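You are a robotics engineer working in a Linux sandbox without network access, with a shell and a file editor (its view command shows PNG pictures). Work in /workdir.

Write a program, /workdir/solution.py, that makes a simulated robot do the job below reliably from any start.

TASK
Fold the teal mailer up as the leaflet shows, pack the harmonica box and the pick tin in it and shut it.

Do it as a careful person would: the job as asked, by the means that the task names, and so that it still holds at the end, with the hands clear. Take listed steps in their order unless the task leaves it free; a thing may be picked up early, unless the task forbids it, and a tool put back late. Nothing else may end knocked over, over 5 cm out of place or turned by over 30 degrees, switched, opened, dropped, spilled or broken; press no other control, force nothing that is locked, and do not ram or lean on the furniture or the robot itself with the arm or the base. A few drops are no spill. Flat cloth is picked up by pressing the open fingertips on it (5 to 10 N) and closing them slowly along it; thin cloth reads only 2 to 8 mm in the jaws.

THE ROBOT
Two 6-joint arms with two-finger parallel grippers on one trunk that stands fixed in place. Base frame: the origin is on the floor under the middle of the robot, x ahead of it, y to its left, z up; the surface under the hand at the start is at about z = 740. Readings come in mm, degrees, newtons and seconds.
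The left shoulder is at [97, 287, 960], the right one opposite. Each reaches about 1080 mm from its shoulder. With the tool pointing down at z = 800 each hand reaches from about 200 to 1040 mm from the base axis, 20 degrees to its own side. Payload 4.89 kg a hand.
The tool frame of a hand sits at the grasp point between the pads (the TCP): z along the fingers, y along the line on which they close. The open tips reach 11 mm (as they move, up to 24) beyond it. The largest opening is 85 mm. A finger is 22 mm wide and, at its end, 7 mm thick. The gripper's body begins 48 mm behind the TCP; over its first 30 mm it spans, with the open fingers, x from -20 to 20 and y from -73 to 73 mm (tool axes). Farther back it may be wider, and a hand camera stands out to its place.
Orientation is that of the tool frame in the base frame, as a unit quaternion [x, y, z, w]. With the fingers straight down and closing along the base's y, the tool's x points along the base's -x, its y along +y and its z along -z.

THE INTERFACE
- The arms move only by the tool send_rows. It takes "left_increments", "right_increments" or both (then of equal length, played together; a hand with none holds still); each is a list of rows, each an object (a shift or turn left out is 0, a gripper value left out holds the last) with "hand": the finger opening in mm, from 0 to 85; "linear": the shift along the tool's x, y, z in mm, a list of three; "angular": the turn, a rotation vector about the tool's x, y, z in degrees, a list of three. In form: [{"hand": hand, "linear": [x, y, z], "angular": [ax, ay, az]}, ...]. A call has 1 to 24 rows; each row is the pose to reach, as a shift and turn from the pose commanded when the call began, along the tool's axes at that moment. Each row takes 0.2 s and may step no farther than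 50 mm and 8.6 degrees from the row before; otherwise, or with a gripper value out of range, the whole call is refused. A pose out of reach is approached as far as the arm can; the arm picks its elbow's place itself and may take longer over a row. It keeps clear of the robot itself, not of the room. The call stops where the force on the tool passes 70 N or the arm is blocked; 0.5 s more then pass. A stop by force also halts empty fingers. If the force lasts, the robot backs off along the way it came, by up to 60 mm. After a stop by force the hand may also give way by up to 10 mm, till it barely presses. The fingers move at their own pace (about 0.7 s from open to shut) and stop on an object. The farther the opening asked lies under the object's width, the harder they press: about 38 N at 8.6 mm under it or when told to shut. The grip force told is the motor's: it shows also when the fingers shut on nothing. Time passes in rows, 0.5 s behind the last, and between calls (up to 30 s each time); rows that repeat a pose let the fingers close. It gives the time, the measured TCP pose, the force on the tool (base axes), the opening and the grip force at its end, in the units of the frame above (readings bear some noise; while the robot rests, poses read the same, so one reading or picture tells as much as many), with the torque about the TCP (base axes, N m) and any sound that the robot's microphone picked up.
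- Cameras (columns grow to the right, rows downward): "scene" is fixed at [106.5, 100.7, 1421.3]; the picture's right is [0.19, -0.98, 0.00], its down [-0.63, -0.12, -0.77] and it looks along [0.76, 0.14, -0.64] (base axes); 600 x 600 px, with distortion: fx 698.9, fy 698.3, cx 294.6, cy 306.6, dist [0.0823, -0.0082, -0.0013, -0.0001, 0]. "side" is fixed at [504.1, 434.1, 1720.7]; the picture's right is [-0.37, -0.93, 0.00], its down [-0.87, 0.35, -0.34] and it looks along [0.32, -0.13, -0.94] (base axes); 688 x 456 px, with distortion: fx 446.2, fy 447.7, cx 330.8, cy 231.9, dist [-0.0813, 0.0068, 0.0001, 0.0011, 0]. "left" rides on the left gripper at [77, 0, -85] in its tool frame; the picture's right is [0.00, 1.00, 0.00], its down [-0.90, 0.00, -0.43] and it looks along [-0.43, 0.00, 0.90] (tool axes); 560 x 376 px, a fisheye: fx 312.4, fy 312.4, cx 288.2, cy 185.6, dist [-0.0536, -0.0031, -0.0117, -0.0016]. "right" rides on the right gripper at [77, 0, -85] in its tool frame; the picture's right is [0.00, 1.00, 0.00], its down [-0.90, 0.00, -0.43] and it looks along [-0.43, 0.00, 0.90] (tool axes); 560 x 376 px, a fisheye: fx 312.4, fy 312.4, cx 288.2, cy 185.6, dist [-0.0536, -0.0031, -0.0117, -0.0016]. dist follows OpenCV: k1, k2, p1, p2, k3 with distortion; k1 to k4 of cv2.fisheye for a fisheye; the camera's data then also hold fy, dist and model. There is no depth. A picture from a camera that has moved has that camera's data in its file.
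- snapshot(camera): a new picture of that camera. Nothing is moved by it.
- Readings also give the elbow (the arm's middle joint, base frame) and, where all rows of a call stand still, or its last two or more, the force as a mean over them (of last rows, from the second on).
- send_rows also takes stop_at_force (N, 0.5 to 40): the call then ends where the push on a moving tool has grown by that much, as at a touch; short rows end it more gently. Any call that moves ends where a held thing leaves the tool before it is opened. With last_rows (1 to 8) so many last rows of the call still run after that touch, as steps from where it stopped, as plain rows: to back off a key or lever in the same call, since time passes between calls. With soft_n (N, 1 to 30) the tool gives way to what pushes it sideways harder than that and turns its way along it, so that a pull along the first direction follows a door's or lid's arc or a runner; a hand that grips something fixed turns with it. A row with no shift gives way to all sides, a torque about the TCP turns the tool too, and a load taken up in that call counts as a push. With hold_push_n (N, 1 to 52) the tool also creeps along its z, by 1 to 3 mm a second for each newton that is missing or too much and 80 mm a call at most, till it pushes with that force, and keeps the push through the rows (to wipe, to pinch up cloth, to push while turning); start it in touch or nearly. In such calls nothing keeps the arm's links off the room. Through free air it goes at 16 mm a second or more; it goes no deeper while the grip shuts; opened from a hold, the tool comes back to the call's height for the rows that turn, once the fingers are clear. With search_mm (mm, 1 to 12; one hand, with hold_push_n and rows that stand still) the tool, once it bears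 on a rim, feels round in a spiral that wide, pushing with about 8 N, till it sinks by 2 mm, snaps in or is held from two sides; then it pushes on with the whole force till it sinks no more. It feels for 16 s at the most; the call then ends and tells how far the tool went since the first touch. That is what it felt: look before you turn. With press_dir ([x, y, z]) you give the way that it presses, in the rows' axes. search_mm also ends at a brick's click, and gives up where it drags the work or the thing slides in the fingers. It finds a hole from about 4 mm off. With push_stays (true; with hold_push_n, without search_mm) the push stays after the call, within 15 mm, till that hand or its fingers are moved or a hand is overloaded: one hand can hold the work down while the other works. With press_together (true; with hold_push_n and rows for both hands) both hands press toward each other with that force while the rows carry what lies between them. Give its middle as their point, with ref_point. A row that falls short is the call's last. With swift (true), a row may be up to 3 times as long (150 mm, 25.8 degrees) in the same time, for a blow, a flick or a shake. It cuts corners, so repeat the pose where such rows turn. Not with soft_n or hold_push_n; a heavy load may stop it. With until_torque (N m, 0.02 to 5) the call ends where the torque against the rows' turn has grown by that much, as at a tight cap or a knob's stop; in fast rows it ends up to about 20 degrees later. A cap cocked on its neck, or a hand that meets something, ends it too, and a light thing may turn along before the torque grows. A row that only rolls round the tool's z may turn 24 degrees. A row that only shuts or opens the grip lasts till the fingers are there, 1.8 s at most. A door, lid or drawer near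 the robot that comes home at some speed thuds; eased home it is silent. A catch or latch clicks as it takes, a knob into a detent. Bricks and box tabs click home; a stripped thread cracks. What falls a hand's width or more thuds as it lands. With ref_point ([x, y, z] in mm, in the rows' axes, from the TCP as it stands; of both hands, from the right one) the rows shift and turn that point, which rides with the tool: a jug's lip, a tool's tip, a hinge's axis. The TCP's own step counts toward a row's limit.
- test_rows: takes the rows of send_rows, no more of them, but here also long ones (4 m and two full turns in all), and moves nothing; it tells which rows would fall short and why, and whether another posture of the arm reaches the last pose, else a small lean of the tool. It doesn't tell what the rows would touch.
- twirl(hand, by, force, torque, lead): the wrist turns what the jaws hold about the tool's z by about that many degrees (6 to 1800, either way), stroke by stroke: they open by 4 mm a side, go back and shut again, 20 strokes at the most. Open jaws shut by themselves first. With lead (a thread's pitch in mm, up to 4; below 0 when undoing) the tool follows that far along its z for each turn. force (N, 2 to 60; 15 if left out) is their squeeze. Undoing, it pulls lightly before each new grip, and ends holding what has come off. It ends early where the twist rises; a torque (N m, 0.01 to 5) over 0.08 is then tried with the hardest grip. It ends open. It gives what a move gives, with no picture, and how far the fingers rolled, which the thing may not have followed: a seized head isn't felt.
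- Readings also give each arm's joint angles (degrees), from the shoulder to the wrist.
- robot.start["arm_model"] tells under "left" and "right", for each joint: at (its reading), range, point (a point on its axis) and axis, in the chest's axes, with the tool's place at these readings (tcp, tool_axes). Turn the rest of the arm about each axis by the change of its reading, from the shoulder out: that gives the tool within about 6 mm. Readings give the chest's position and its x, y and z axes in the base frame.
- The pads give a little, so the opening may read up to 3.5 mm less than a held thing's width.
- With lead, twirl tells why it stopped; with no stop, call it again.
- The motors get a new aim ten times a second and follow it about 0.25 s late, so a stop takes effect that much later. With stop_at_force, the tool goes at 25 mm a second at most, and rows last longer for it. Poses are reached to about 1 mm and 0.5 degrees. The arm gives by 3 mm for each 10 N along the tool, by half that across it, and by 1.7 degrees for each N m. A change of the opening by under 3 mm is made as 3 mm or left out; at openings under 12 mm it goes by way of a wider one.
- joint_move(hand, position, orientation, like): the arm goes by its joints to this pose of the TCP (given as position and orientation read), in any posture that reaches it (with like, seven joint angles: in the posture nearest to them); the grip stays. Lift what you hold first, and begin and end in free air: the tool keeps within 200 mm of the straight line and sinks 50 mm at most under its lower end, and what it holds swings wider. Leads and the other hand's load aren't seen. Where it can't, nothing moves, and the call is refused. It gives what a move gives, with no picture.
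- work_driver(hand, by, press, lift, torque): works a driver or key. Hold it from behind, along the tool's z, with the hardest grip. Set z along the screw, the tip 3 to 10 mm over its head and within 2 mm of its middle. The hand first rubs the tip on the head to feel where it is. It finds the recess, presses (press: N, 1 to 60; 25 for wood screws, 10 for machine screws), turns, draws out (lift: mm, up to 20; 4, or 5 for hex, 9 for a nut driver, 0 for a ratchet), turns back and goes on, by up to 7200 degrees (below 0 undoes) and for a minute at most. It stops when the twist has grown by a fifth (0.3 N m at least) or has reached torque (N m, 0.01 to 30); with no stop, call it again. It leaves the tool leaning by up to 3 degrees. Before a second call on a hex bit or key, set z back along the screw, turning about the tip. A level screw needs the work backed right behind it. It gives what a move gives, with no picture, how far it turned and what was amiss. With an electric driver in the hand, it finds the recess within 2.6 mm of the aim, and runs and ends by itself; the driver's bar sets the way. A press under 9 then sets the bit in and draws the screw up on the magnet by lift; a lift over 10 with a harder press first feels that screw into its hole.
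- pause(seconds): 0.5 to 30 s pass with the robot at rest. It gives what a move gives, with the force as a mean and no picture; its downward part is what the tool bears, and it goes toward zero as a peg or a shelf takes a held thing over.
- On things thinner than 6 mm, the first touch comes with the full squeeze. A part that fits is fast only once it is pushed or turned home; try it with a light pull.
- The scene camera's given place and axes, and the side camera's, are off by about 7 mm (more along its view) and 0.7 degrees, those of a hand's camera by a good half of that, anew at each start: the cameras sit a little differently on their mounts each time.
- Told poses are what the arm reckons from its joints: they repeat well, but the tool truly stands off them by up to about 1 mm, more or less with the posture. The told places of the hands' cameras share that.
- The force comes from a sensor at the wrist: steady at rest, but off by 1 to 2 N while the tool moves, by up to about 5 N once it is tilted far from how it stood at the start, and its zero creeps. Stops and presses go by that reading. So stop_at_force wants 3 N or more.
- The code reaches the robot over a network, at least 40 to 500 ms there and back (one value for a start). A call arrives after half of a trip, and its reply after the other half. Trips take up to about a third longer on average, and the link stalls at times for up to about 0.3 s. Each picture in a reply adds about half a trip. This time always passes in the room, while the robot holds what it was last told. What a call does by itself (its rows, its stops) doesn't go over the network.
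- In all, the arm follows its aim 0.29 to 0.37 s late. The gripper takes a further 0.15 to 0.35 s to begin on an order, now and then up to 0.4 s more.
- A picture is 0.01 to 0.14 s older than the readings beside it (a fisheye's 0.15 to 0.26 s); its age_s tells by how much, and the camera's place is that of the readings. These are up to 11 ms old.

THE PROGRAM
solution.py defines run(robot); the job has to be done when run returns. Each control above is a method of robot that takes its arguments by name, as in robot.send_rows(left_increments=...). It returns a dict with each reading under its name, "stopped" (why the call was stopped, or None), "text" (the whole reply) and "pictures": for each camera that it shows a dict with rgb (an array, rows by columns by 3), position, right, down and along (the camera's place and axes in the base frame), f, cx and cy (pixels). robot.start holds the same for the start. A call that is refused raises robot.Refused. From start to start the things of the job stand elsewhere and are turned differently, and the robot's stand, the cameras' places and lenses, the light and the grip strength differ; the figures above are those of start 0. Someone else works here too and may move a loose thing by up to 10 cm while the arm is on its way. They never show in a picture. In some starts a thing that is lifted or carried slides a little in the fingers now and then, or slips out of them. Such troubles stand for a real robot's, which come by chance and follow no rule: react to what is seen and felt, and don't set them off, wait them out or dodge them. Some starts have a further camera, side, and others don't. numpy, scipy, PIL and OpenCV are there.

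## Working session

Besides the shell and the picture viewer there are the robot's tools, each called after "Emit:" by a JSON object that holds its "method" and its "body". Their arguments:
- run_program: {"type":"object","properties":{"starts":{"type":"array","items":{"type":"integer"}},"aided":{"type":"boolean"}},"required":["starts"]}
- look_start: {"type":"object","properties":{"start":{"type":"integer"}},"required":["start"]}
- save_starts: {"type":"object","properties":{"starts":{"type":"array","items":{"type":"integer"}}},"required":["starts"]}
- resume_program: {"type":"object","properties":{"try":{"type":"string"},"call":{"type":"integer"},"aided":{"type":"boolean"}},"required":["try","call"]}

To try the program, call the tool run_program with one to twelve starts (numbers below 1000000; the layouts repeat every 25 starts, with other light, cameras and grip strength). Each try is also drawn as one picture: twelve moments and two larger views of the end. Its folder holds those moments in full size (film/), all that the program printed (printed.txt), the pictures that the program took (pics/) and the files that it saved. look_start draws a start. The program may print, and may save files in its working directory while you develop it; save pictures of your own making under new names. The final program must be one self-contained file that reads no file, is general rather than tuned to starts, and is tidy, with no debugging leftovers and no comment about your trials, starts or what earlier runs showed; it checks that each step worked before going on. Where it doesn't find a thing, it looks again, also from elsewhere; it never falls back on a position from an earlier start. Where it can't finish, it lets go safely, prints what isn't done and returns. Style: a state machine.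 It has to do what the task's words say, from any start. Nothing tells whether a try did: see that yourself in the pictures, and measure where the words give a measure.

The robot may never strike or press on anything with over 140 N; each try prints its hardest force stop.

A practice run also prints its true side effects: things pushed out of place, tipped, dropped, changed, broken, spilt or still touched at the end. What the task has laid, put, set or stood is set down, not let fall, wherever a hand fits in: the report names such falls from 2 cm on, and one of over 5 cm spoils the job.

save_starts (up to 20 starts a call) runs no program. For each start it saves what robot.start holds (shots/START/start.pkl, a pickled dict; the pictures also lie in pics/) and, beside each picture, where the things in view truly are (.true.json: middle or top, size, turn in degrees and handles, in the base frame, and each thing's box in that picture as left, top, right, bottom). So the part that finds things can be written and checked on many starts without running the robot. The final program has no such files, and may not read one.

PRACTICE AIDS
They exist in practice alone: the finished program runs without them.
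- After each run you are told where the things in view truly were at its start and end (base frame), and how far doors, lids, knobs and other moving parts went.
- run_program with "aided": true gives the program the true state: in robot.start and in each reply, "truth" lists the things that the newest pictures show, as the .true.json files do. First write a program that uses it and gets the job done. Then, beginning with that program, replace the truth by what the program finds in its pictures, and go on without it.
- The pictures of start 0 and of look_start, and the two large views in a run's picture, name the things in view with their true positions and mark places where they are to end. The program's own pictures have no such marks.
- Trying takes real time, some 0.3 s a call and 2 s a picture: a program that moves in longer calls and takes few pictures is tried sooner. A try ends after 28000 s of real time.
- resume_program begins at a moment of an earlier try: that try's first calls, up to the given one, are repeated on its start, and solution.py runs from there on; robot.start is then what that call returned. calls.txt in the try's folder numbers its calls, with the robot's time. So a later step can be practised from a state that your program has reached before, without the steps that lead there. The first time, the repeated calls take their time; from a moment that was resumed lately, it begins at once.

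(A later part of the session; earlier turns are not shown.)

```bash
cd /workdir; cat dev/x1.py; echo ------; cat dev/x2.py
```

```text
NAME={1:'right',-1:'left'}
def hold(B,s,a,out=0,x=38,lean=30):
    co,si=cs(lean)
    return B@FR(a)@tool(np.eye(4),(s*x+s*si*out,-80-co*out,1.5),(-s*si,co,0),X,3)
def leanR(s,a): return axes((-s*cs(a)[1],0,-cs(a)[0]),-Y)
def side(b,B,s,psi=60,top=95):
    W,H=NAME[s],NAME[-s]; h=lambda a:hold(B,-s,a); R=leanR(s,45)
    def ear(F,e,a,r=29,hh=32):
        co,si=cs(a); n=F[:3,:3]@V(-s*si,0,co)
        return B@touch(app(F,(s*(80+r*co+1.5*si),e*(45.5+hh),1.5+r*si-1.5*co)),R,n)
    out=lambda M,d:M@shift(0,0,-d)
    F=FR(top)
    b.move({W:[out(ear(F,-1,-25),90),ear(F,-1,-25)]},{W:0})
    b.move({W:[ear(F,-1,a) for a in (0,20,40,60,80,100,115,115)]}); say(b,'front ear',B,True)
    b.move({W:[out(ear(F,-1,115),80)]}); say(b,'off',B)
    F=BK(b.fresh.get('teal mailer back wall',{}).get('now') or 50)
    b.move({W:[out(ear(F,1,-18),70),ear(F,1,-18)]}); say(b,'behind',B)
    b.move({W:[ear(F,1,a) for a in (0,20,40,60,80,100,115,115)]}); say(b,'back ear',B,True)
    R=leanR(s,52)
    def flap(a,r,lean,y=-20):
        co,si=cs(a)
        return B@touch((s*(83.1+r*co+1.5*si),y,1.5+r*si-1.5*co),leanR(s,lean),(-s*si,0,co))
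    low=lambda x,z=1.5:B@touch((s*x,-22,z),R,-Z)
    b.move({W:[out(ear(F,1,115),80),low(225,60),low(225)],H:[h(psi),shift(0,0,35)@h(psi)]}); say(b,'lifted',B,True)
    b.move({W:[low(200),flap(12,117,52)]}); say(b,'under',B)
    b.move({W:[flap(20,116,52),flap(30,114,52)],H:[h(psi)]}); say(b,'30',B)
    b.move({W:[flap(a,l,n,-20+(a-30)/3) for a,l,n in ((40,112,52),(50,110,52),(60,108,50),(70,105,45),(80,100,40),(92,98,35),(92,98,35))]}); say(b,'side up',B,True)
    b.snap('scene')
    b.move({H:[h(90),h(90)]}); say(b,'wall up',B,True)
    def roll(a,r,lean,w):
        co,si=cs(a); n=V(-s*co,0,-si)
        return B@touch(V(s*80,8,65)+r*V(-s*si,0,co)-1.5*n,leanR(s,lean),n,w)
    b.move({W:[roll(15,38,30,0),roll(30,38,25,0),roll(45,38,20,0),roll(60,38,15,0),roll(60,38,15,0)]}); say(b,'roll60',B,True)
    b.move({W:[roll(60,38,15,0)]},{W:30}); say(b,'open30',B)
    def low2(x,z,w,lean=0): return B@tool(np.eye(4),(s*x,8,z),leanR(s,lean)[:,2],-Y,w,off=(0,-s*w/2))
    b.move({W:[low2(45,80,30,8),low2(45,72,30,8),low2(45,72,30,8)]}); say(b,'flat',B)
    b.move({W:[low2(45,70,55,8)]*2},{W:55}); say(b,'open55',B)
    b.move({W:[low2(44,60,55,7),low2(44,50,55,6),low2(46,40,55,5),low2(50,32,55,4),low2(53,26,55,3),low2(53,26,55,3)]}); say(b,'down',B,True)
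    for w in (45,35,25,15,6):
        b.move({W:[low2(79.7-w/2-max(0,w-20)*.1,22,w)]},{W:w}); say(b,'pinch%d'%w,B); log(b.last['text'][:300])
    say(b,'pinched',B,True); b.snap('scene')
    b.move({W:[low2(79.7-20,22,40)]},{W:40}); say(b,'opened',B,True)
    b.move({W:[low2(79.7-20,90,40),low2(120,150,40,20)]}); say(b,'away',B,True)
def run(robot):
    b=Bot(robot); prepare(b); B=b.box()
    var={574:'A',528:'B'}.get(round(robot.start['left_position'][0]),'C'); print('variant',var)
    h=lambda a,out=0:hold(B,-1,a,out)
    Rp=axes((-.9,-.5,-1),(0,0,-1)); press=lambda z:B@touch((45,74,3+z),Rp,-Z)
    b.move({'left':[shift(0,0,150)@h(45,30),shift(0,0,40)@h(0,60),h(0,55)],'right':[press(100),press(10)]},{'left':30,'right':0}); b.snap('left')
    b.move({'left':[h(0),h(0)]}); say(b,'at wall',B)
    b.move({'left':[h(0)]},{'left':0}); say(b,'pinched',B,True)
    b.move({'right':[press(0),press(-6),press(-6)]}); say(b,'pressed',B)
    A=lambda a:B@BK(-a)@inv(B)@h(0)
    top=100
    b.move({'left':[A(a) for a in steps(0,45,6)]+[A(45)]}); say(b,'45',B)
    b.move({'left':[A(a) for a in steps(45,top,6)]+[A(top)]}); say(b,'back',B,True); b.snap('scene')
    b.move({'left':[A(a) for a in steps(top,58,8)]}); say(b,'58',B)
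    b.move({'right':[press(0)@shift(0,0,-15),shift(*(B[:3,:3]@V(130,0,30)))@press(0),shift(*(B[:3,:3]@V(200,-20,150)))@press(0)]}); say(b,'R off',B)
    b.move({'left':[A(a) for a in steps(58,0,8)]+[A(0)]}); say(b,'down',B,True)
    if var=='B':
        Rp=axes((-1,-.1,-1),(0,1,0)); press=lambda z:B@touch((50,30,3+z),Rp,-Z)
        b.move({'left':[h(a) for a in steps(0,100,7)]+[h(100)],'right':[shift(*(B[:3,:3]@V(80,0,0)))@press(120)]}); say(b,'front',B,True)
        b.move({'right':[press(10),press(-6),press(-6)]})
        b.move({'left':[h(a) for a in steps(100,55,7)]+[h(55)]}); b.move({'left':[h(55)]},{'left':30}); b.move({'left':[h(55,50)]}); say(b,'let go',B,True)
        Rl=axes((.35,.3,-1),X)
        def p(a,r=47,d=0):
            F=FR(a); return B@touch(app(F,(-20,-45.5-r,-d)),Rl,F[:3,2])
        b.move({'left':[p(20,95)]},{'left':0}); b.move({'left':[p(20,70),p(25)]})
        for top,wait in ((150,0),(165,0),(178,0),(186,0),(186,8)):
            b.move({'left':[p(a) for a in steps(50,top,15)]+[p(top)]}); say(b,'front%d'%top,B,True)
            if wait: b.take(robot.pause(seconds=wait))
            b.move({'left':[p(a) for a in steps(top,60,15)]+[p(60)]}); say(b,'rest',B,True)
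        b.take(robot.pause(seconds=6)); say(b,'rest later',B,True)
        return
    b.move({'left':[h(a) for a in steps(0,95,7)]+[h(95)]}); say(b,'front',B,True)
    B=B@T(rot(Z,45),(-20,60,0)); b.move({'left':[h(95),h(95)]},mm=20); say(b,'moved',B,True)
    side(b,B,1)
    b.move({'right':[hold(B,1,90,60),hold(B,1,90),hold(B,1,90)]},{'right':25})
    b.move({'right':[hold(B,1,90)]},{'right':0}); say(b,'R holds',B,True)
    b.move({'left':[h(90)]},{'left':25})
    b.move({'left':[h(90,80)],'right':[hold(B,1,95)]})
    side(b,B,-1)
    b.move({'right':[hold(B,1,90)]},{'right':60}); b.move({'right':[hold(B,1,90,80)]}); say(b,'free',B,True); b.snap('scene')
------
def leanR(s,a): return axes((-s*cs(a)[1],0,-cs(a)[0]),-Y)
def run(robot):
    b=Bot(robot); B=b.box(); s=1; W='right'; say(b,'start',B,True)
    def inner(x,z,w,lean=0): return B@tool(np.eye(4),(s*x,3,z),leanR(s,lean)[:,2],-Y,w,off=(0,s*w/2))
    def roll(a,r,lean,w):
        co,si=cs(a); n=V(-s*co,0,-si)
        return B@touch(V(s*80,3,65)+r*V(-s*si,0,co)-1.5*n,leanR(s,lean),n,w)
    b.move({W:[roll(0,25,35,0)]*4},{W:56})
    b.move({W:[inner(x,z,56,l) for x,z,l in ((66,97,30),(57,92,25),(50,84,19),(45,76,12),(42,66,6),(42,55,3),(44,44,0),(48,34,0),(50,24,0))]}); say(b,'rolled',B,True)
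    def pinch(w,z,xo=85.5):
        r=b.move({W:[inner(xo-max(w,10),z,max(w,10))]*3},{W:w}); say(b,'pinch%d'%w,B,True)
    for w in (30,18,6): pinch(w,20)
    b.move({W:[inner(79.7-10,20,20)]},{W:20})
    b.move({W:[inner(79.7-10,80,20)]}); say(b,'away',B,True)
    top=lambda z:B@touch((s*79,-12,z),axes((-.2,.25,-1),-Y),-Z)
    b.move({W:[top(72)]*2},{W:0})
    b.move({W:[top(58)]*2}); say(b,'top',B,True)
    b.move({'left':[b.cmd['left']]},{'left':50}); say(b,'L open',B,True)
    R=axes((.75,-.1,-.66),-Y)
    def p(a,r=54):
        F=BK(a); return B@touch(app(F,(-104,45.5+r,-1)),R,F[:3,2])
    R2=axes((.8,-.05,-.55),-Y)
    def p(a,r=100,x=-60):
        F=BK(a); return B@touch(app(F,(x,45.5+r,-1)),R2,F[:3,2])
    b.move({'left':[b.cmd['left']@shift(0,0,-90),B@T(R2,(-190,60,170)),p(22,185,-170),p(26,180,-55)]},{'left':0}); say(b,'L behind',B,True)
    b.move({'left':[p(a,r,-55) for a,r in ((38,180),(50,178),(62,175),(75,170),(85,170),(85,170))]},mm=20); say(b,'80',B,True)
    for top in (93,100,108):
        b.move({'left':[p(a,170,-55) for a in (80,top-4,top,top)]},mm=25); say(b,top,B,True)
        b.move({'left':[p(a,170,-55) for a in (80,65,55,55)]}); say(b,'off',B,True)
    b.take(robot.pause(seconds=3)); say(b,'later',B,True)
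    b.snap('scene')
```

```bash
cd /workdir; cat dev/x4.py; echo ------; cat dev/x3.py
```

```text
NAME={1:'right',-1:'left'}
def hold(B,s,a,out=0):
    x,lean=(38,30) if s<0 else (32,27)
    co,si=cs(lean)
    return B@FR(a)@tool(np.eye(4),(s*x+s*si*out,-80-co*out,1.5),(-s*si,co,0),X,3)
def leanR(s,a): return axes((-s*cs(a)[1],0,-cs(a)[0]),-Y)
def back(M,d): return M@shift(0,0,-d)
def LID(l): return BK(90)@about((0,106.4,1.5),X,l)
def TUCK(l,t): return LID(l)@about((0,194,1.5),X,t)
def ear(B,s,F,e,a,lean=58,hh=27):
    r=np.interp(a,(60,85,125,150),(30,24,24,28))
    co,si=cs(a); n=F[:3,:3]@V(-s*si,0,co)
    return B@touch(app(F,(s*(80+r*co+1.5*si),e*(45.5+hh),1.5+r*si-1.5*co)),leanR(s,lean),n)
def flap(B,s,a,r,lean,y=-15):
    co,si=cs(a)
    return B@touch((s*(83.1+r*co+1.5*si),y,1.5+r*si-1.5*co),leanR(s,lean),(-s*si,0,co))
def inner(B,s,x,z,w,lean=0,y=-10): return B@tool(np.eye(4),(s*x,y,z),leanR(s,lean)[:,2],-Y,w,off=(0,s*w/2))
def run(robot):
    b=Bot(robot); B=b.box(); b.edge=164; say(b,'start',B,True)
    R=axes((-.8,-.05,-.55),-Y)
    def p(a,r=175,x=55):
        F=BK(a); return B@touch(app(F,(x,45.5+r,-1)),R,F[:3,2])
    b.move({'right':[back(b.cmd['right'],60),B@T(R,(200,20,170))]}); D=B@shift(45,-30,0)@inv(B); B=D@B
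    b.move({'left':[D@b.cmd['left']],'right':[B@T(R,(200,60,150))]},mm=20); b.move({'right':[p(22,180,170),p(26,178)]}); say(b,'behind',B)
    b.move({'right':[p(a) for a in (38,50,62,75,85,92,92)]},mm=25); say(b,'92',B,True)
    b.move({'right':[p(a) for a in (97,100,100)]},mm=25); say(b,'100',B,True)
    b.move({'right':[p(80),p(70),p(70,175,170)]}); say(b,'off',B,True)
    b.move({'right':[hold(B,1,90,110),hold(B,1,90,50),hold(B,1,90),hold(B,1,90)]},{'right':25}); say(b,'R at',B)
    b.move({'right':[hold(B,1,90)]},{'right':0}); say(b,'R holds',B,True)
    b.move({'left':[b.cmd['left']]},{'left':25})
    s=-1; W='left'; H='right'; h=hold(B,1,90)
    F=FR(90); b.move({W:[back(b.cmd[W],70),back(ear(B,s,F,-1,-25),70)]}); say(b,'L off',B)
    b.move({W:[back(ear(B,s,F,-1,-25),40),ear(B,s,F,-1,-25)]},{W:0})
    b.move({W:[ear(B,s,F,-1,a) for a in (0,20,40,60,80,100,120,140,158,158)]}); say(b,'front ear',B,True)
    b.move({W:[ear(B,s,F,-1,a) for a in (130,100,75,60)]}); say(b,'off',B,True)
    G=BK(90)
    b.move({W:[B@shift(s*75,0,0)@inv(B)@ear(B,s,F,-1,60),B@shift(s*35,0,0)@inv(B)@ear(B,s,G,1,-20),ear(B,s,G,1,-20)]}); say(b,'behind',B)
    b.move({W:[ear(B,s,G,1,a) for a in (0,20,40,60,80,100,120,140,155,155)]}); say(b,'back ear',B,True)
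    b.move({W:[ear(B,s,G,1,a) for a in (130,100,75,60)]}); say(b,'off',B,True); b.snap('right')
    low=lambda x,z=1.5:B@touch((s*x,-15,z),leanR(s,50),-Z)
    b.move({W:[low(170,60),low(232,60),low(232)],H:[h,h,shift(0,0,40)@h]}); say(b,'lifted',B,True)
    b.move({W:[low(205),flap(B,s,12,116,50)]}); say(b,'under',B)
    b.move({W:[flap(B,s,20,115,50),flap(B,s,30,113,50)],H:[h]}); say(b,'30',B,True)
    b.move({W:[flap(B,s,a,l,n) for a,l,n in ((40,112,50),(50,110,50),(60,108,50),(70,105,45),(80,100,40),(92,98,35),(92,98,35))]}); say(b,'side up',B,True); b.snap('right')
    def roll(a,r,lean,w):
        co,si=cs(a); n=V(-s*co,0,-si)
        return B@touch(V(s*80,-10,65)+r*V(-s*si,0,co)-1.5*n,leanR(s,lean),n,w)
    b.move({W:[roll(0,25,35,0)]*4},{W:56})
    b.move({W:[inner(B,s,x,z,56,l) for x,z,l in ((66,97,30),(57,92,25),(50,84,19),(45,76,12),(42,66,6),(42,55,3),(44,44,0),(48,34,0),(50,24,0))]}); say(b,'rolled',B,True)
    for w in (30,18,6):
        b.move({W:[inner(B,s,85.5-max(w,10),20,max(w,10))]*3},{W:w}); say(b,'pinch%d'%w,B,w==6)
    b.move({W:[inner(B,s,69.7,20,20)]},{W:20})
    b.move({W:[inner(B,s,69.7,80,20)]}); say(b,'away',B)
    top=lambda z:B@touch((s*79,-12,z),axes((-.2*s,.25,-1),-Y),-Z)
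    b.move({W:[top(72)]*2},{W:0})
    b.move({W:[top(57)]*2}); say(b,'top',B,True)
    b.move({W:[top(100)]}); say(b,'done',B,True); b.snap('scene'); b.snap('right')
    def tk(l,t,d=0): return B@TUCK(l,t)@tool(np.eye(4),(-30,232+d,1.5),-Y,-X,3)
    b.move({W:[shift(0,0,130)@top(100),tk(0,0,50)]},{W:40}); b.move({W:[tk(0,0),tk(0,0)]}); say(b,'at tuck',B)
    b.move({W:[tk(0,0)]},{W:0}); say(b,'tuck held',B,True)
    b.move({W:[tk(-40*k,112*k) for k in steps(0,1,.08)]+[tk(-40,112)]}); say(b,'tuck 120',B,True)
    b.move({W:[tk(-40+50*k,112-52*k) for k in steps(0,1,.15)]}); b.move({W:[tk(10,60)]},{W:40}); b.move({W:[tk(10,60,45)]}); say(b,'tuck free',B,True); b.snap('scene')
------
def lookpose(p,dist,a,tilt=0):
    R=rot(Z,a)@rot(Y,-tilt)@axes(-Z,-X)
    d=R@unit((-.26,0,.97))
    return T(R,np.asarray(p,float)-d*dist-R@V(77,0,-85))
def run(robot):
    b=Bot(robot); B=b.box(); c=B[:3,3]; m=app(B,(0,50,0)); b.edge=160
    tin=V(*b.truth['pick tin']['centre']); ha=V(*b.truth['harmonica box']['centre'])
    b.move({'left':[lookpose(m,380,-35)]}); b.snap('left'); b.snap('scene')
    b.move({'left':[lookpose(c,230,35)]}); b.snap('left'); say(b,'look')
    b.move({'left':[lookpose(app(TB,(-700,170,0)),260,-45)],'right':[lookpose(tin,220,30)]}); b.snap('left'); b.snap('right')
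    b.move({'right':[lookpose(tin+V(-60,-160,0),330,30)]})
    u=-TB[:3,:3]@Y
    def drag(tag,w,depth,d,turn=0,mm=20,lean=(0,0),p=(0,0),a=0):
        B=b.box(); q=app(B,(*p,3))
        R=rot(Z,a)@rot(Y,lean[0])@rot(X,lean[1])@axes(-Z,-X)
        P=touch(q,R,-Z,w) if any(lean) else tool(np.eye(4),q,R[:,2],R[:,0],w)
        b.move({'left':[shift(0,0,25)@P,shift(0,0,8)@P,shift(0,0,8)@P]},{'left':w})
        P=shift(0,0,-depth)@P
        b.move({'left':[P,P]}); F0=V(*b.last['left_force'])
        D=shift(*(d*u))@about(q,Z,turn)
        b.move({'left':[D@P,D@P]},mm=mm,deg=5); F=V(*b.last['left_force']); B1=b.box()
        b.move({'left':[shift(0,0,25)@D@P]}); B2=b.box()
        print(tag,'F0',F0,'F',F,'slip',(app(B1,(*p,0))-app(D@B,(*p,0)))[:2],(app(B2,(*p,0))-app(D@B,(*p,0)))[:2],'yaw %.0f'%wrap(yaw(B2)-yaw(D@B)))
    drag('open 2.5',85,2.5,70); drag('open 6',85,6,-70); drag('open 12',85,12,70); drag('open6 slow',85,6,-70,mm=7)
    drag('turn 3',85,3,0,30); drag('turn 10',85,10,0,-30)
    drag('closed 3',0,3,70); drag('closed 8',0,8,-70); drag('lean',0,4,70,lean=(-25,0)); drag('leanx',0,4,-70,lean=(0,25))
    r=unit((ha[0]-60,ha[1]-420,0)); a=math.degrees(math.atan2(r[1],r[0]))
    b.move({'left':[shift(0,0,150)@b.cmd['left'],lookpose(ha,260,a,30)]},{'left':85}); b.snap('left'); say(b,'look')
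    R=rot(Z,a)@rot(Y,-36)@axes(-Z,-X); P=touch(V(ha[0],ha[1],761)+5*r,R,-Z)
    b.move({'left':[shift(0,0,40)@P,shift(0,0,8)@P,shift(0,0,-3)@P,shift(0,0,-3)@P]},{'left':0}); F0=b.last['left_force']
    b.move({'left':[shift(*(-150*r-3*Z))@P]*2},mm=20); print('harm',F0,b.last['left_force'],V(*b.truth['harmonica box']['centre'])-ha+150*r,b.truth['harmonica box']['tilt'])
    b.move({'left':[lookpose(b.truth['harmonica box']['centre'],220,a,0)]},{'left':85}); b.snap('left'); say(b,'look')
```

```bash
cd /workdir; cat dev/x8.py; echo ------; cat dev/x10.py
```

```text
NAME={1:'right',-1:'left'}
def hold(B,s,a,out=0):
    x,lean=(38,30) if s<0 else (32,27)
    co,si=cs(lean)
    return B@FR(a)@tool(np.eye(4),(s*x+s*si*out,-80-co*out,1.5),(-s*si,co,0),X,3)
def back(M,d): return M@shift(0,0,-d)
def LID(l): return BK(90)@about((0,106.4,1.5),X,l)
def TUCK(l,t): return LID(l)@about((0,194,1.5),X,t)
LEAN=-25
def lidtool(B,s,x,z,d,w,lean=60):
    co,si=cs(lean)
    return B@about((0,45.5,62.4),X,LEAN)@tool(np.eye(4),(s*x,45.5-d+w/2,z),(-s*si,0,-co),(s,0,-1),w)
WINGPATH=((116,-10),(117,-2),(115,10),(109,23),(98,32),(86,37),(75,38),(64,36),(54,30),(47,23))
ZW=91
def wing(b,B,s):
    W=NAME[s]
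    b.move({W:[lidtool(B,s,160,115,-28,44),lidtool(B,s,116,ZW,-28,44)]},{W:44}); say(b,'behind wing',B)
    for k in (WINGPATH[:4],WINGPATH[4:6],WINGPATH[6:]):
        b.move({W:[lidtool(B,s,x,ZW,d,44) for x,d in k]}); say(b,'wing rolling',B,True)
    assert b.truth.get('teal mailer %s lid wing'%W,{'now':999})['now']>120
    b.move({W:[lidtool(B,s,47,ZW,5,6)]*2},{W:0}); say(b,'wing 0',B,True)
def vgrip(B,l,w,tilt,sb=60):
    e=V(0,-cs(tilt)[0],-cs(tilt)[1])
    return B@tool(np.eye(4),app(LID(l),(0,106.4+sb,0))+e*w/2,np.cross(X,e),-X,w)
def roof(l,t,sb=60,r=33):
    d=app(TUCK(l,t),(0,194+r,0))-app(LID(l),(0,106.4+sb,0))
    return np.linalg.norm(d),math.degrees(math.atan2(-d[2],-d[1]))
def sure(b,paths,grip=None,**kw):
    r=b.move(paths,grip,**kw)
    if r['stopped']: b.move({h:v[-1:] for h,v in paths.items()},grip,**kw)
def place(b,h,name,B,width,a,z,depth,height):
    t=b.truth[name]; c=V(*t['centre'][:2],740+height-depth); g=t['yaw']+a
    goal=yaw(B)+(180 if a==0 else -90); g=170+(g-170+90)%180-90
    G=lambda p,a,up:down(p+up*Z,a,width); p=app(B,(0,-8,z+height-depth))
    b.move({h:[G(c,g,90),G(c,g,0),G(c,g,0)]},{h:min(85,width+24)})
    b.move({h:[G(c,g,0)]*2},{h:width-4}); print('grip',b.last[h+'_opening'],b.last[h+'_finger_force'])
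    q=app(B,(0,-50,0)); q[2]=p[2]
    tilt=lambda up,t:about(p+up*Z,B[:3,0],t)@G(p,goal,up)
    b.move({h:[G(c,g,220),tilt(200,14),tilt(42,14),tilt(18,3),G(p,goal,8),G(p,goal,8)]}); say(b,'over',B)
    assert b.last[h+'_force'][2]<6
    b.move({h:[G(p,goal,-1)]*2}); say(b,'set',B,True); b.snap('scene')
    b.move({h:[G(p,goal,-1)]*2},{h:width+5})
    b.move({h:[G(p,goal,16),tilt(42,14),tilt(200,14)]}); say(b,'placed',B,True)
    t=b.truth[name]; print(name,app(inv(B),t['centre']),wrap(t['yaw']-yaw(B)),t['tilt'])
def run(robot):
    b=Bot(robot); b.edge=164; B=b.box()
    def tk(l,t,d=0): return B@TUCK(l,t)@tool(np.eye(4),(-30,232+d,1.5),-Y,-X,3)
    b.move({'right':[b.cmd['right']],'left':[tk(1,56,30),tk(1,56),tk(1,56)]},{'left':40})
    b.move({'left':[tk(1,56)]},{'left':0}); say(b,'tuck held',B,True)
    b.move({'left':[tk(-60*k,56+62*k) for k in steps(0,1,.12)]+[tk(-60,118)]}); say(b,'tuck 116',B,True)
    b.move({'left':[tk(-60+35*k,118-56*k) for k in steps(0,1,.2)]}); b.move({'left':[tk(-25,62)]},{'left':40}); b.move({'left':[tk(-25,62,45)]}); say(b,'tuck free',B,True)
    b.move({'left':[lidtool(B,-1,170,220,30,44,40)]}); wing(b,B,-1)
    b.move({'right':[hold(B,1,90)]},{'right':30})
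    b.move({'right':[hold(B,1,90,90),lidtool(B,1,170,190,50,44,45)]},{'right':44}); say(b,'R over',B)
    wing(b,B,1); b.take(robot.pause(seconds=1)); b.snap('scene')
    both=lambda *a:{NAME[s]:[lidtool(B,s,*p) for p in a] for s in (1,-1)}
    sure(b,both((47,ZW,17,20),(47,ZW,17,20)),{'left':20,'right':20})
    sure(b,both((52,ZW+4,38,44),(52,ZW+4,38,44)),{'left':44,'right':44})
    sure(b,both((78,ZW+8,38,44),(140,125,38,44))); say(b,'wings free',B,True); B=b.box()
    ha=V(*b.truth['harmonica box']['centre']); r=unit((ha[0]-60,ha[1]-420,0)); a=math.degrees(math.atan2(r[1],r[0]))
    R=rot(Z,a)@rot(Y,-36)@axes(-Z,-X); P=touch(V(ha[0],ha[1],761)+5*r,R,-Z)
    b.move({'left':[lidtool(B,-1,200,220,38,44,30),shift(*(-100*r+120*Z))@P,shift(0,0,40)@P,shift(0,0,8)@P,shift(0,0,-3)@P,shift(0,0,-3)@P],'right':[lidtool(B,1,200,220,38,44,30)]},{'left':0})
    b.move({'left':[shift(*(-170*r-3*Z))@P]*2+[shift(*(-170*r+100*Z))@P]},mm=25); say(b,'dragged2',B)
    place(b,'right','pick tin',B,61,90,3,12,17)
    b.move({'right':[B@down((230,-60,200),-90)]})
    place(b,'left','harmonica box',B,33,0,20,11,21); B=b.box()
    ht=lambda z:B@tool(np.eye(4),(87,0,z),(-.34,0,-.94),X,56)
    G=lambda *a:vgrip(B,*a)
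    b.move({'right':[ht(130),ht(75)],'left':[shift(0,0,90)@G(-10,80,-15),back(G(-36,80,-25),60)]},{'right':56,'left':80}); say(b,'above',B)
    b.move({'right':[ht(66),ht(54.5),ht(54.5)],'left':[G(-36,80,-25)]}); say(b,'held',B,True)
    w,t0=roof(38,62); print(w,t0)
    b.move({'left':[G(l,80,-25+(t0+25)*(l+25)/63) for l in (-25,-15,-5,5,15,25,32,38,38)]}); say(b,'lid 38',B,True)
    for t in (62,82,100,117):
        w,a=roof(38,t); b.move({'left':[G(38,w,a)]*2},{'left':w}); say(b,'v%d %.0f'%(t,w),B,True)
    b.snap('scene')
    sure(b,{'left':[G(l,w,roof(l,117)[1]) for l in (44,50,56,62,62)]}); say(b,'lid 62',B,True); b.snap('scene')
    sure(b,{'left':[G(63,52,20)]*2},{'left':52}); say(b,'loose',B,True)
    sure(b,{'left':[G(l,52,t) for l,t in ((66,10),(72,3),(78,0),(84,0),(90,0),(94,0),(94,0))]}); say(b,'lid 94',B,True)
    sure(b,{'left':[shift(0,0,40)@b.cmd['left']]}); say(b,'off',B,True)
    sure(b,{'left':[shift(0,0,60)@b.cmd['left']],'right':[ht(130)]}); b.take(robot.pause(seconds=4)); say(b,'end',B,True); print(b.angles()); b.snap('left')
------
NAME={1:'right',-1:'left'}
def hold(B,s,a,out=0):
    x,lean=(38,30) if s<0 else (32,27)
    co,si=cs(lean)
    return B@FR(a)@tool(np.eye(4),(s*x+s*si*out,-80-co*out,1.5),(-s*si,co,0),X,3)
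def back(M,d): return M@shift(0,0,-d)
def LID(l): return BK(90)@about((0,106.4,1.5),X,l)
def TUCK(l,t): return LID(l)@about((0,194,1.5),X,t)
LEAN=-25
def lidtool(B,s,x,z,d,w,lean=60):
    co,si=cs(lean)
    return B@about((0,45.5,62.4),X,LEAN)@tool(np.eye(4),(s*x,45.5-d+w/2,z),(-s*si,0,-co),(s,0,-1),w)
WINGPATH=((116,-10),(117,-2),(115,10),(109,23),(98,32),(86,37),(75,38),(64,36),(54,30),(47,23))
ZW=91
def wing(b,B,s):
    W=NAME[s]
    b.move({W:[lidtool(B,s,160,115,-28,44),lidtool(B,s,116,ZW,-28,44)]},{W:44}); say(b,'behind wing',B)
    for k in (WINGPATH[:4],WINGPATH[4:6],WINGPATH[6:]):
        b.move({W:[lidtool(B,s,x,ZW,d,44) for x,d in k]}); say(b,'wing rolling',B,True)
    assert b.truth.get('teal mailer %s lid wing'%W,{'now':999})['now']>120
    b.move({W:[lidtool(B,s,47,ZW,5,6)]*2},{W:0}); say(b,'wing 0',B,True)
def vgrip(B,l,w,tilt,sb=60):
    e=V(0,-cs(tilt)[0],-cs(tilt)[1])
    return B@tool(np.eye(4),app(LID(l),(0,106.4+sb,0))+e*w/2,np.cross(X,e),-X,w)
def roof(l,t,sb=60,r=33):
    d=app(TUCK(l,t),(0,194+r,0))-app(LID(l),(0,106.4+sb,0))
    return np.linalg.norm(d),math.degrees(math.atan2(-d[2],-d[1]))
def sure(b,paths,grip=None,**kw):
    r=b.move(paths,grip,**kw)
    if r['stopped']: b.move({h:v[-1:] for h,v in paths.items()},grip,**kw)
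def place(b,h,name,B,width,a,z,depth,height):
    t=b.truth[name]; c=V(*t['centre'][:2],740+height-depth); g=t['yaw']+a
    goal=yaw(B)+(180 if a==0 else -90); g=170+(g-170+90)%180-90
    G=lambda p,a,up:down(p+up*Z,a,width); p=app(B,(0,-8,z+height-depth))
    b.move({h:[G(c,g,90),G(c,g,0),G(c,g,0)]},{h:min(85,width+24)})
    b.move({h:[G(c,g,0)]*2},{h:width-4}); print('grip',b.last[h+'_opening'],b.last[h+'_finger_force'])
    q=app(B,(0,-50,0)); q[2]=p[2]
    tilt=lambda up,t:about(p+up*Z,B[:3,0],t)@G(p,goal,up)
    b.move({h:[G(c,g,220),tilt(200,14),tilt(42,14),tilt(18,3),G(p,goal,8),G(p,goal,8)]}); say(b,'over',B)
    assert b.last[h+'_force'][2]<6
    b.move({h:[G(p,goal,-1)]*2}); say(b,'set',B,True); b.snap('scene')
    b.move({h:[G(p,goal,-1)]*2},{h:width+5})
    b.move({h:[G(p,goal,16),tilt(42,14),tilt(200,14)]}); say(b,'placed',B,True)
    t=b.truth[name]; print(name,app(inv(B),t['centre']),wrap(t['yaw']-yaw(B)),t['tilt'])
def run(robot):
    b=Bot(robot); b.edge=164; B=b.box()
    ht=lambda z:B@tool(np.eye(4),(87,0,z),(-.34,0,-.94),X,56)
    G=lambda *a:vgrip(B,*a)
    b.cmd['right']=ht(54.5)
    b.move({'left':[G(l,80,-30) for l in (-25,-15,-5,5,15,25,32,38,42,42)]}); say(b,'lid 42',B,True)
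    b.move({'left':[G(42,54,-32)]*2},{'left':54}); say(b,'54',B,True)
    for t in (75,97,117):
        w,a=roof(41,t); b.move({'left':[G(41,w,a)]*2},{'left':w}); say(b,'v%d %.0f'%(t,w),B,True)
    b.snap('scene')
    for k in ((46,50),(55,),(60,),(64,)):
        sure(b,{'left':[G(l,w,roof(l,117)[1]) for l in k]}); say(b,'lid %d'%k[-1],B,True)
    b.snap('scene')
    sure(b,{'left':[G(65,52,20)]*2},{'left':52}); say(b,'loose',B,True)
    sure(b,{'left':[G(l,52,t) for l,t in ((68,10),(73,3),(79,0),(85,0),(90,0),(95,0),(95,0))]}); say(b,'lid 95',B,True)
    sure(b,{'left':[shift(0,0,40)@b.cmd['left']]}); say(b,'off',B,True)
    sure(b,{'left':[shift(0,0,60)@b.cmd['left']],'right':[ht(130)]}); b.take(robot.pause(seconds=4)); say(b,'end',B,True); print(b.angles()); b.snap('left')
```

```bash
cd /workdir; cat dev/model.py; echo ------; cat dev/mock.py; echo -----; cat dev/chk.py; echo ----; cat tmp/o2.py; ls start0 start0/pics shots/0 shots/0/pics
```

```text
from lib0 import *
from scipy.spatial import ConvexHull, cKDTree
def mir(P): return [(-x,y) for x,y in P]
def flip(P): return [(x,-y) for x,y in P]
def rect(x0,x1,y0,y1): return [(x0,y0),(x1,y0),(x1,y1),(x0,y1)]
EAR=[(80,48),(117,48),(120.6,52),(120.6,88),(96.5,102),(80,103.5)]
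WING=[(71.4,108.7),(78,110),(87,113),(97,118),(108.5,129),(122,145.5),(122,168),(71.4,186)]
PAN={'base':(None,None,None,rect(-83.1,83.1,-45.5,45.5)),
 'front':('base',(0,-45.5),(-1,0,0),rect(-80,80,-105.5,-45.5)),
 'back':('base',(0,45.5),(1,0,0),rect(-80,80,45.5,106.4)),
 'lid':('back',(0,106.4),(1,0,0),rect(-71.4,71.4,106.4,194)),
 'tuck':('lid',(0,194),(1,0,0),[(-66.5,194),(66.5,194),(66.5,233),(61,245),(49,250),(-49,250),(-61,245),(-66.5,233)])}
for k,s in (('R',1),('L',-1)):
    m=(lambda P:P) if s>0 else mir; ax=(0,-s,0)
    PAN['fear'+k]=('front',(80*s,0),ax,m(flip(EAR))); PAN['bear'+k]=('back',(80*s,0),ax,m(EAR))
    PAN['wing'+k]=('lid',(71.4*s,0),ax,m(WING))
    PAN['out'+k]=('base',(83.1*s,0),ax,m(rect(83.1,144.3,-45.5,45.5)))
    PAN['top'+k]=('out'+k,(144.3*s,0),ax,m(rect(144.3,151.1,-42.5,42.5)))
    PAN['in'+k]=('top'+k,(151.1*s,0),ax,m([(151.1,-42.5),(210,-39.7),(210,39.7),(151.1,42.5)]))
def frames(ang,B=np.eye(4)):
    F={}
    for n,(par,c,ax,P) in PAN.items():
        if par is None: F[n]=B; continue
        c=V(*c,1.5); R=rot(ax,ang.get(n,0)); F[n]=F[par]@T(R,c-R@c)
    return F
def prism(P): return np.array([(x,y,z) for x,y in P for z in (0,3)],float)
def boxp(x,y,z): return np.array([(a,b,c) for a in x for b in y for c in z],float)
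def link(a,b,r,hx):
    t=np.linspace(0,2*np.pi,8,endpoint=False)
    return np.array([(x,p[0]+r*np.cos(k),p[1]+r*np.sin(k)) for x in (-hx,hx) for p in (a,b) for k in t])
def cyl(r,z0,z1):
    return np.array([(r*np.cos(k),r*np.sin(k),z) for z in (z0,z1) for k in np.linspace(0,2*np.pi,12,endpoint=False)])
def gripper(w):
    tz=tipz(w); h=w/2; G={}
    P=V(7.5+h,tz-44.5); O=P+V(18,-6.5); S=V(13.2,-77.3); D=V(30.6,-83.3)
    K=O+(D-S)-V(18,-6.5)+V(0,0); a=math.atan2(*(P-S))-math.atan2(37,44)
    E=D+V(31.5*math.cos(a)-4.1*math.sin(a),-31.5*math.sin(a)-4.1*math.cos(a))
    for k,s in (('a',1),('b',-1)):
        m=V(1,s,1)
        G['pad'+k]=np.vstack([boxp((-11,11),(h,h+7),(tz-37.5,tz)),boxp((-8,8),(h,h+11),(tz-37.5,tz-6))])*m
        G['fol'+k]=np.vstack([link(P,O,6,13.5),boxp((-8,8),(h+5,h+12),(tz-33,tz-32))])*m
        G['cpl'+k]=link(O,E,6,11)*m; G['drv'+k]=link(D,E,9,11)*m; G['spr'+k]=link(S,P,6,19.5)*m
    G['palm']=np.vstack([boxp((-20,20),(-22,22),(-80,-50)),cyl(39,-142,-78)])
    G['wrist']=cyl(41,-290,-142)
    G['cam']=boxp((62,98),(-15,15),(-114,-78)); G['brk']=boxp((30,70),(-8,8),(-122,-98)); G['blk']=boxp((-50,-30),(-19,19),(-118,-82))
    return G
_c={}
def cloud(P,step=4.):
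    H=ConvexHull(P); out=[P[H.vertices]]
    for t in P[H.simplices]:
        n=int(max(np.linalg.norm(t[i]-t[i-1]) for i in range(3))/step)+1
        i,j=np.meshgrid(np.arange(n+1),np.arange(n+1)); k=i+j<=n
        out.append(t[0]+np.outer(i[k]/n,t[1]-t[0])+np.outer(j[k]/n,t[2]-t[0]))
    Q=np.vstack(out); return Q[np.unique(np.round(Q/(step*.6)),axis=0,return_index=True)[1]]
def gcloud(w):
    w=round(w/2)*2
    if w not in _c:
        G=gripper(w); parts={n:cloud(P,2 if n[:3]=='pad' else 4 if n[:3] in('fol','spr','cpl') else 8) for n,P in G.items()}
        _c[w]=(np.vstack(list(parts.values())),np.array(sum([[n[:3]]*len(p) for n,p in parts.items()],[])))
    return _c[w]
EQ={n:ConvexHull(np.array(v[3],float)).equations for n,v in PAN.items()}
def pdist(n,Q):
    d=(Q[:,:2]@EQ[n][:,:2].T+EQ[n][:,2]).max(1); z=np.abs(Q[:,2]-1.5)-1.5
    return np.hypot(np.maximum(d,0),np.maximum(z,0))+np.minimum(np.maximum(d,z),0)
def clear(M,w,F,lim=4):
    Q,names=gcloud(w); out={}
    for n in F:
        d=pdist(n,app(inv(F[n])@M,Q)); 
        if d.min()<lim: out[n]=(round(float(d.min()),1),'+'.join(sorted(set(names[d<max(d.min()+.5,0.5)]))))
    return out
def armpts(h,M):
    q,sl,(sh,e1,e2,w0,w1,w2)=ik(h,M); n=unit(w1-w0); a5=unit(w2-w1); out=[]
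    for a,b,r in ((sh,e1,60),(e1-n*55,e2+n*20,62),(e2,w0,42),(w0-n*40,w1,42),(w1-a5*50,w2,42),(w2-M[:3,2]*50,w2+M[:3,2]*100,42)):
        out+=[(*(a+(b-a)*t),r) for t in np.linspace(0,1,int(np.linalg.norm(b-a)/20)+2)]
    return np.array(out)
def handgap(ML,wl,MR,wr):
    A=app(ML,gcloud(wl)[0][::3]); B=app(MR,gcloud(wr)[0][::3]); a=armpts('left',ML); b=armpts('right',MR)
    ta,tb=cKDTree(A),cKDTree(B)
    return min((v,k) for k,v in zip(('gg','Ag','gA','AA'),(tb.query(A)[0].min(),(tb.query(a[:,:3])[0]-a[:,3]).min(),(ta.query(b[:,:3])[0]-b[:,3]).min(),(np.linalg.norm(a[:,None,:3]-b[None,:,:3],axis=2)-a[:,None,3]-b[None,:,3]).min())))
def tablegap(h,M,w,edge):
    Q,names=gcloud(w); Q=app(M,Q); a=armpts(h,M)
    def d(P):
        o=edge-(P[:,0]-P[:,1])/2**.5; z=P[:,2]-740
        return np.hypot(np.maximum(o,0),np.maximum(z,0))+np.minimum(np.maximum(o,z),0)
    g=d(Q); body=names!='pad'
    return g[~body].min(),g[body].min(),(d(a[:,:3])-a[:,3]).min()
def draw(scenes,fn,views=((0,0),(90,0),(0,90)),s=1.0,span=(460,330),cols=None,ctr=(0,30,90)):
    ims=[]
    for title,ang,hands in scenes:
        F=frames(ang); objs=[(app(F[n],prism(PAN[n][3])),(160,170,40)) for n in F]
        for k,(M,w) in enumerate(hands): objs+=[(app(M,P),((90,90,200),(200,120,90))[k] if n[:3]!='pad' else (40,40,40)) for n,P in gripper(w).items()]
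        for az,el in views:
            f=rot(Z,az)@V(0,cs(el)[0],-cs(el)[1]); r=rot(Z,az)@V(1,0,0); up=np.cross(r,f)
            im=np.full((int(span[1]*s),int(span[0]*s),3),255,np.uint8)
            for P,c in sorted(objs,key=lambda o:-o[0].mean(0)@f):
                P=P-V(*ctr); uv=cv2.convexHull(np.round(np.c_[(P@r+span[0]/2)*s,(span[1]/2-P@up)*s]).astype(np.int32))
                o=im.copy(); cv2.fillConvexPoly(o,uv,c); im=cv2.addWeighted(o,.5,im,.5,0); cv2.polylines(im,[uv],True,(0,0,0),1)
            cv2.putText(im,title,(4,14),0,.45,(0,0,0)); im[:,-1]=0; im[-1]=0; ims.append(im)
    cols=cols or len(views)
    while len(ims)%cols: ims.append(ims[0]*0+255)
    cv2.imwrite(fn,np.vstack([np.hstack(ims[i:i+cols]) for i in range(0,len(ims),cols)]))
if __name__=='__main__':
    import sys,glob; sys.path.insert(0,'../tmp'); from o2 import load
    fs=sorted(glob.glob('../runs/008_start13/pics/*_left.png'))[6:9]; ims=[]
    for f,(p,q,w) in zip((fs[0],fs[2]),(([572.8, 336.8, 878.4],[-0.467, 0.595, 0.461, 0.463],0),([573.5, 365.3, 899.4],[-0.278, 0.672, 0.625, 0.283],0))):
        P=load(f[:-4]); M=T(Rot.from_quat(q).as_matrix(),p); im=cv2.resize(P['rgb'],None,fx=2.2,fy=2.2,interpolation=cv2.INTER_CUBIC)
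        for n,G in gripper(w).items():
            cv2.polylines(im,[cv2.convexHull((project(P,app(M,cloud(G)))*2.2).astype(np.int32))],True,(255,255,0),1)
        ims.append(im[:560,:900])
    cv2.imwrite('../tmp/a.png',np.hstack(ims)[...,::-1])
------
import pickle,json,sys,glob
import numpy as np
from scipy.spatial.transform import Rotation as Rot
from lib0 import T,ik,HANDS
class Mock:
    class Refused(Exception): pass
    def __init__(s,n):
        s.start=pickle.load(open(f'/workdir/shots/{n}/start.pkl','rb'))
        s.start['truth']=json.load(open(f'/workdir/shots/{n}/pics/000_scene.true.json'))['things']
        s.st=dict(s.start); s.P={h:T(Rot.from_quat(s.start[h+'_orientation']).as_matrix(),s.start[h+'_position']) for h in HANDS}
        s.log=[]; s.w={h:85. for h in HANDS}; s.calls=0
    def send_rows(s,**kw):
        P0=dict(s.P); n=max(len(kw.get(h+'_increments',[])) for h in HANDS); s.calls+=1
        for i in range(n):
            for h in HANDS:
                if h+'_increments' in kw:
                    r=kw[h+'_increments'][i]
                    s.P[h]=P0[h]@T(Rot.from_rotvec(np.radians(r.get('angular',[0,0,0]))).as_matrix(),r.get('linear',[0,0,0]))
                    s.w[h]=r.get('hand',s.w[h])
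            s.log.append((dict(s.P),dict(s.w)))
        for h in HANDS:
            s.st[h+'_position']=list(s.P[h][:3,3]); s.st[h+'_orientation']=list(Rot.from_matrix(s.P[h][:3,:3]).as_quat()); s.st[h+'_opening']=s.w[h]
        s.st['clock']+=0.2*n+0.9
        return dict(s.st)
    def snapshot(s,camera): return dict(s.st)
    def pause(s,seconds): return dict(s.st)
if __name__=='__main__':
    g={}; exec(open(sys.argv[1]).read(),g); m=Mock(int(sys.argv[2])); g['run'](m); print('clock',m.st['clock'],'calls',m.calls)
-----
import sys,os,pickle,json,glob
from model import *
import mock
src=open('lib0.py').read()+open(sys.argv[1]).read(); open('../solution.py','w').write(src)
os.chdir('../tmp'); g={}; exec(src,g); m=mock.Mock(int(sys.argv[2]))
if len(sys.argv)>3:
    B=T(rot(Z,float(sys.argv[5])),(float(sys.argv[3]),float(sys.argv[4]),740))
    for t in m.start['truth']:
        if t['name']=='teal mailer': t['centre']=list(B[:3,3]); t['yaw']=yaw(B)
    for h,e in zip(HANDS,sys.argv[6:8]):
        M=eval(e,{**g,'B':B}); m.P[h]=M
        for d in (m.start,m.st): d[h+'_position']=list(M[:3,3]); d[h+'_orientation']=list(Rot.from_matrix(M[:3,:3]).as_quat())
bots=[]; tags=[]
def say(b,tag,B=None,out=False):
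    if tag=='dragged':
        for t in m.start['truth']:
            if t['name']=='teal mailer': t['centre']=list(B[:3,3]); t['yaw']=yaw(B)
    bots[:]=[b]; tags.append((tag,len(m.log)))
g['say']=say; g['log']=lambda *a:None
g['run'](m); b=bots[0]; print('clock',m.st['clock'],'calls',m.calls)
i0=0; last=None
for tag,i1 in tags:
    if i1==i0: continue
    L=m.log[i0:i1]; hg=min(handgap(P['left'],w['left'],P['right'],w['right']) for P,w in L[::2]+L[-1:])
    tg={h:np.array([tablegap(h,P[h],w[h],b.edge) for P,w in L]).min(0) for h in HANDS}
    q={h:np.array([ik(h,P[h])[0] for P,w in m.log[max(0,i0-1):i1]]) for h in HANDS}
    print('%-10s hands %4.0f%s table L%s R%s'%(tag,*hg,tg['left'].round(),tg['right'].round()),*[q[h][-1].round().astype(int) for h in HANDS],*[round(np.abs(np.diff(q[h],axis=0)).max()) for h in HANDS])
    i0=i1
pickle.dump((m.log,tags,b.box()),open('log.pkl','wb'))
----
import sys,json; sys.path.insert(0,'/workdir/dev')
from lib0 import *
def load(f):
    p=json.load(open(f+'.json'))
    for k in ('position','right','down','along','dist'): p[k]=np.array(p[k])
    p['rgb']=cv2.imread(f+'.png')[...,::-1].copy(); return p
def ortho(p,B,x0,x1,y0,y1,s,z=2.8):
    X,Y=np.meshgrid(np.arange(x0,x1,1/s),np.arange(y1,y0,-1/s))
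    uv=project(p,app(B,np.stack([X,Y,np.full_like(X,z)],-1))).astype(np.float32)
    return cv2.remap(p['rgb'],uv[...,0],uv[...,1],cv2.INTER_CUBIC)
if __name__=='__main__':
    B=T(rot(Z,-124),(787,253,740))
    ims=[ortho(load(f'runs/003_start0/pics/{n:03d}_left'),B,-240,240,-130,270,1.3) for n in (3,6,8,10,13,15)]
    cv2.imwrite('tmp/a.png',np.vstack([np.hstack(ims[:3]),np.hstack(ims[3:])])[...,::-1])
shots/0:
pics
start.pkl

shots/0/pics:
000_left.json
000_left.png
000_left.true.json
000_right.json
000_right.png
000_right.true.json
000_scene.json
000_scene.png
000_scene.true.json
000_side.json
000_side.png
000_side.true.json

start0:
pics

start0/pics:
000_left.json
000_left.png
000_right.json
000_right.png
000_scene.json
000_scene.png
000_side.json
000_side.png
```

```bash
cd /workdir; cat > tmp/mont.py <<'E'
import sys,cv2,numpy as np
out=sys.argv[1]; cols=int(sys.argv[2]); sc=float(sys.argv[3]); ims=[cv2.imread(f) for f in sys.argv[4:]]
H=max(i.shape[0] for i in ims); W=max(i.shape[1] for i in ims)
ims=[cv2.copyMakeBorder(i,0,H-i.shape[0],0,W-i.shape[1],cv2.BORDER_CONSTANT) for i in ims]
while len(ims)%cols: ims.append(ims[0]*0)
M=np.vstack([np.hstack(ims[i:i+cols]) for i in range(0,len(ims),cols)])
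cv2.imwrite(out,cv2.resize(M,None,fx=sc,fy=sc,interpolation=cv2.INTER_AREA if sc<1 else cv2.INTER_CUBIC))
E
python3 tmp/mont.py tmp/a.png 4 0.7 shots/{0,1,2,3,4,5,6,10}/pics/000_scene.png; ls runs/015_start4/pics; python3 tmp/mont.py tmp/b.png 3 1 $(ls runs/015_start4/pics/*_left.png runs/015_start4/pics/*_right.png | tail -n +3); cat shots/0/pics/000_scene.true.json | head -c 2500
```

```text
000_left.json
000_left.png
000_right.json
000_right.png
000_scene.json
000_scene.png
000_side.json
000_side.png
002_left.json
002_left.png
003_scene.json
003_scene.png
005_left.json
005_left.png
008_left.json
008_left.png
009_right.json
009_right.png
063_left.json
063_left.png
069_left.json
069_left.png
{"time_s": 0.0, "things": [{"name": "teal mailer", "centre": [787.0, 253.0, 741.0], "size": [166.0, 91.0, 3.0], "yaw": -124.0, "tilt": 0, "foot_top_z": [740.0, 743.0], "box": [218, 321, 349, 414]}, {"name": "harmonica box", "centre": [992.0, 518.0, 750.0], "size": [108.0, 33.0, 21.0], "yaw": -100.0, "tilt": 0, "foot_top_z": [740.0, 761.0], "box": [122, 239, 185, 273]}, {"name": "teal mailer inside", "top": [791.0, 251.0, 743.0], "size": [122.0, 64.0], "yaw": -124.0}, {"name": "pick tin", "centre": [580.0, 46.0, 748.0], "size": [61.0, 39.0, 17.0], "yaw": 59.0, "tilt": 0, "foot_top_z": [740.0, 757.0], "box": [396, 483, 460, 542]}, {"name": "yellow patch plug", "centre": [689.0, -103.0, 747.0], "size": [14.0, 14.0, 75.0], "yaw": -43.0, "tilt": 90, "foot_top_z": [740.0, 754.0], "box": [532, 435, 586, 480]}, {"name": "teal mailer front wall", "centre": [725.0, 295.0, 741.0], "moves": "turns", "axis": [0.56, 0.83, 0.0], "pivot": [750.0, 279.0, 741.0], "now": 0.0, "shut_open": [90.0, 0.0], "box": [185, 353, 300, 439]}, {"name": "teal mailer right inner wall", "centre": [687.0, 103.0, 741.0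], "handles": [[675.0, 84.0, 741.0]], "moves": "turns", "axis": [-0.83, 0.56, 0.0], "pivot": [704.0, 128.0, 741.0], "now": -0.0, "shut_open": [90.0, 0.0], "box": [343, 404, 422, 468]}, {"name": "teal mailer left front ear", "centre": [781.0, 378.0, 741.0], "handles": [[792.0, 387.0, 741.0]], "moves": "turns", "axis": [0.83, -0.56, 0.0], "pivot": [768.0, 362.0, 741.0], "now": -0.0, "shut_open": [90.0, 0.0], "box": [177, 340, 218, 373]}, {"name": "yellow patch plug", "centre": [717.0, -131.0, 747.0], "size": [14.0, 14.0, 75.0], "yaw": -43.0, "tilt": 90, "foot_top_z": [740.0, 754.0], "box": [554, 422, 604, 464]}, {"name": "yellow patch lead", "centre": [616.0, -205.0, 743.0], "corners": [[556.0, -242.0, 742.0], [579.0, -268.0, 742.0], [692.0, -156.0, 747.0], [664.0, -128.0, 747.0]], "top_z": 747.0, "box": [583, 477, 604, 498]}, {"name": "teal mailer right front ear", "centre": [670.0, 212.0, 741.0], "handles": [[666.0, 198.0, 741.0]], "moves": "turns", "axis": [-0.83, 0.56, 0.0], "pivot": [679.0, 230.0, 741.0], "now": -0.0, "shut_open": [90.0, 0.0], "box": [268, 413, 320, 449]}, {"name": "teal mailer right wall top", "centre": [705.0, 130.0, 741.0], "moves": "turns", "axis": [-0.83, 0.56, 0.0], "pivot": [707.0, 133.0, 741.0], "now": -0.0, "shut_open": [90.0, 0.0], "box": [339, 401, 386, 442]}, {"name": "blue patch plug", "centre": [746.0, -159.0, 747.0], "size": [14.0, 14.0, 75.0],
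```

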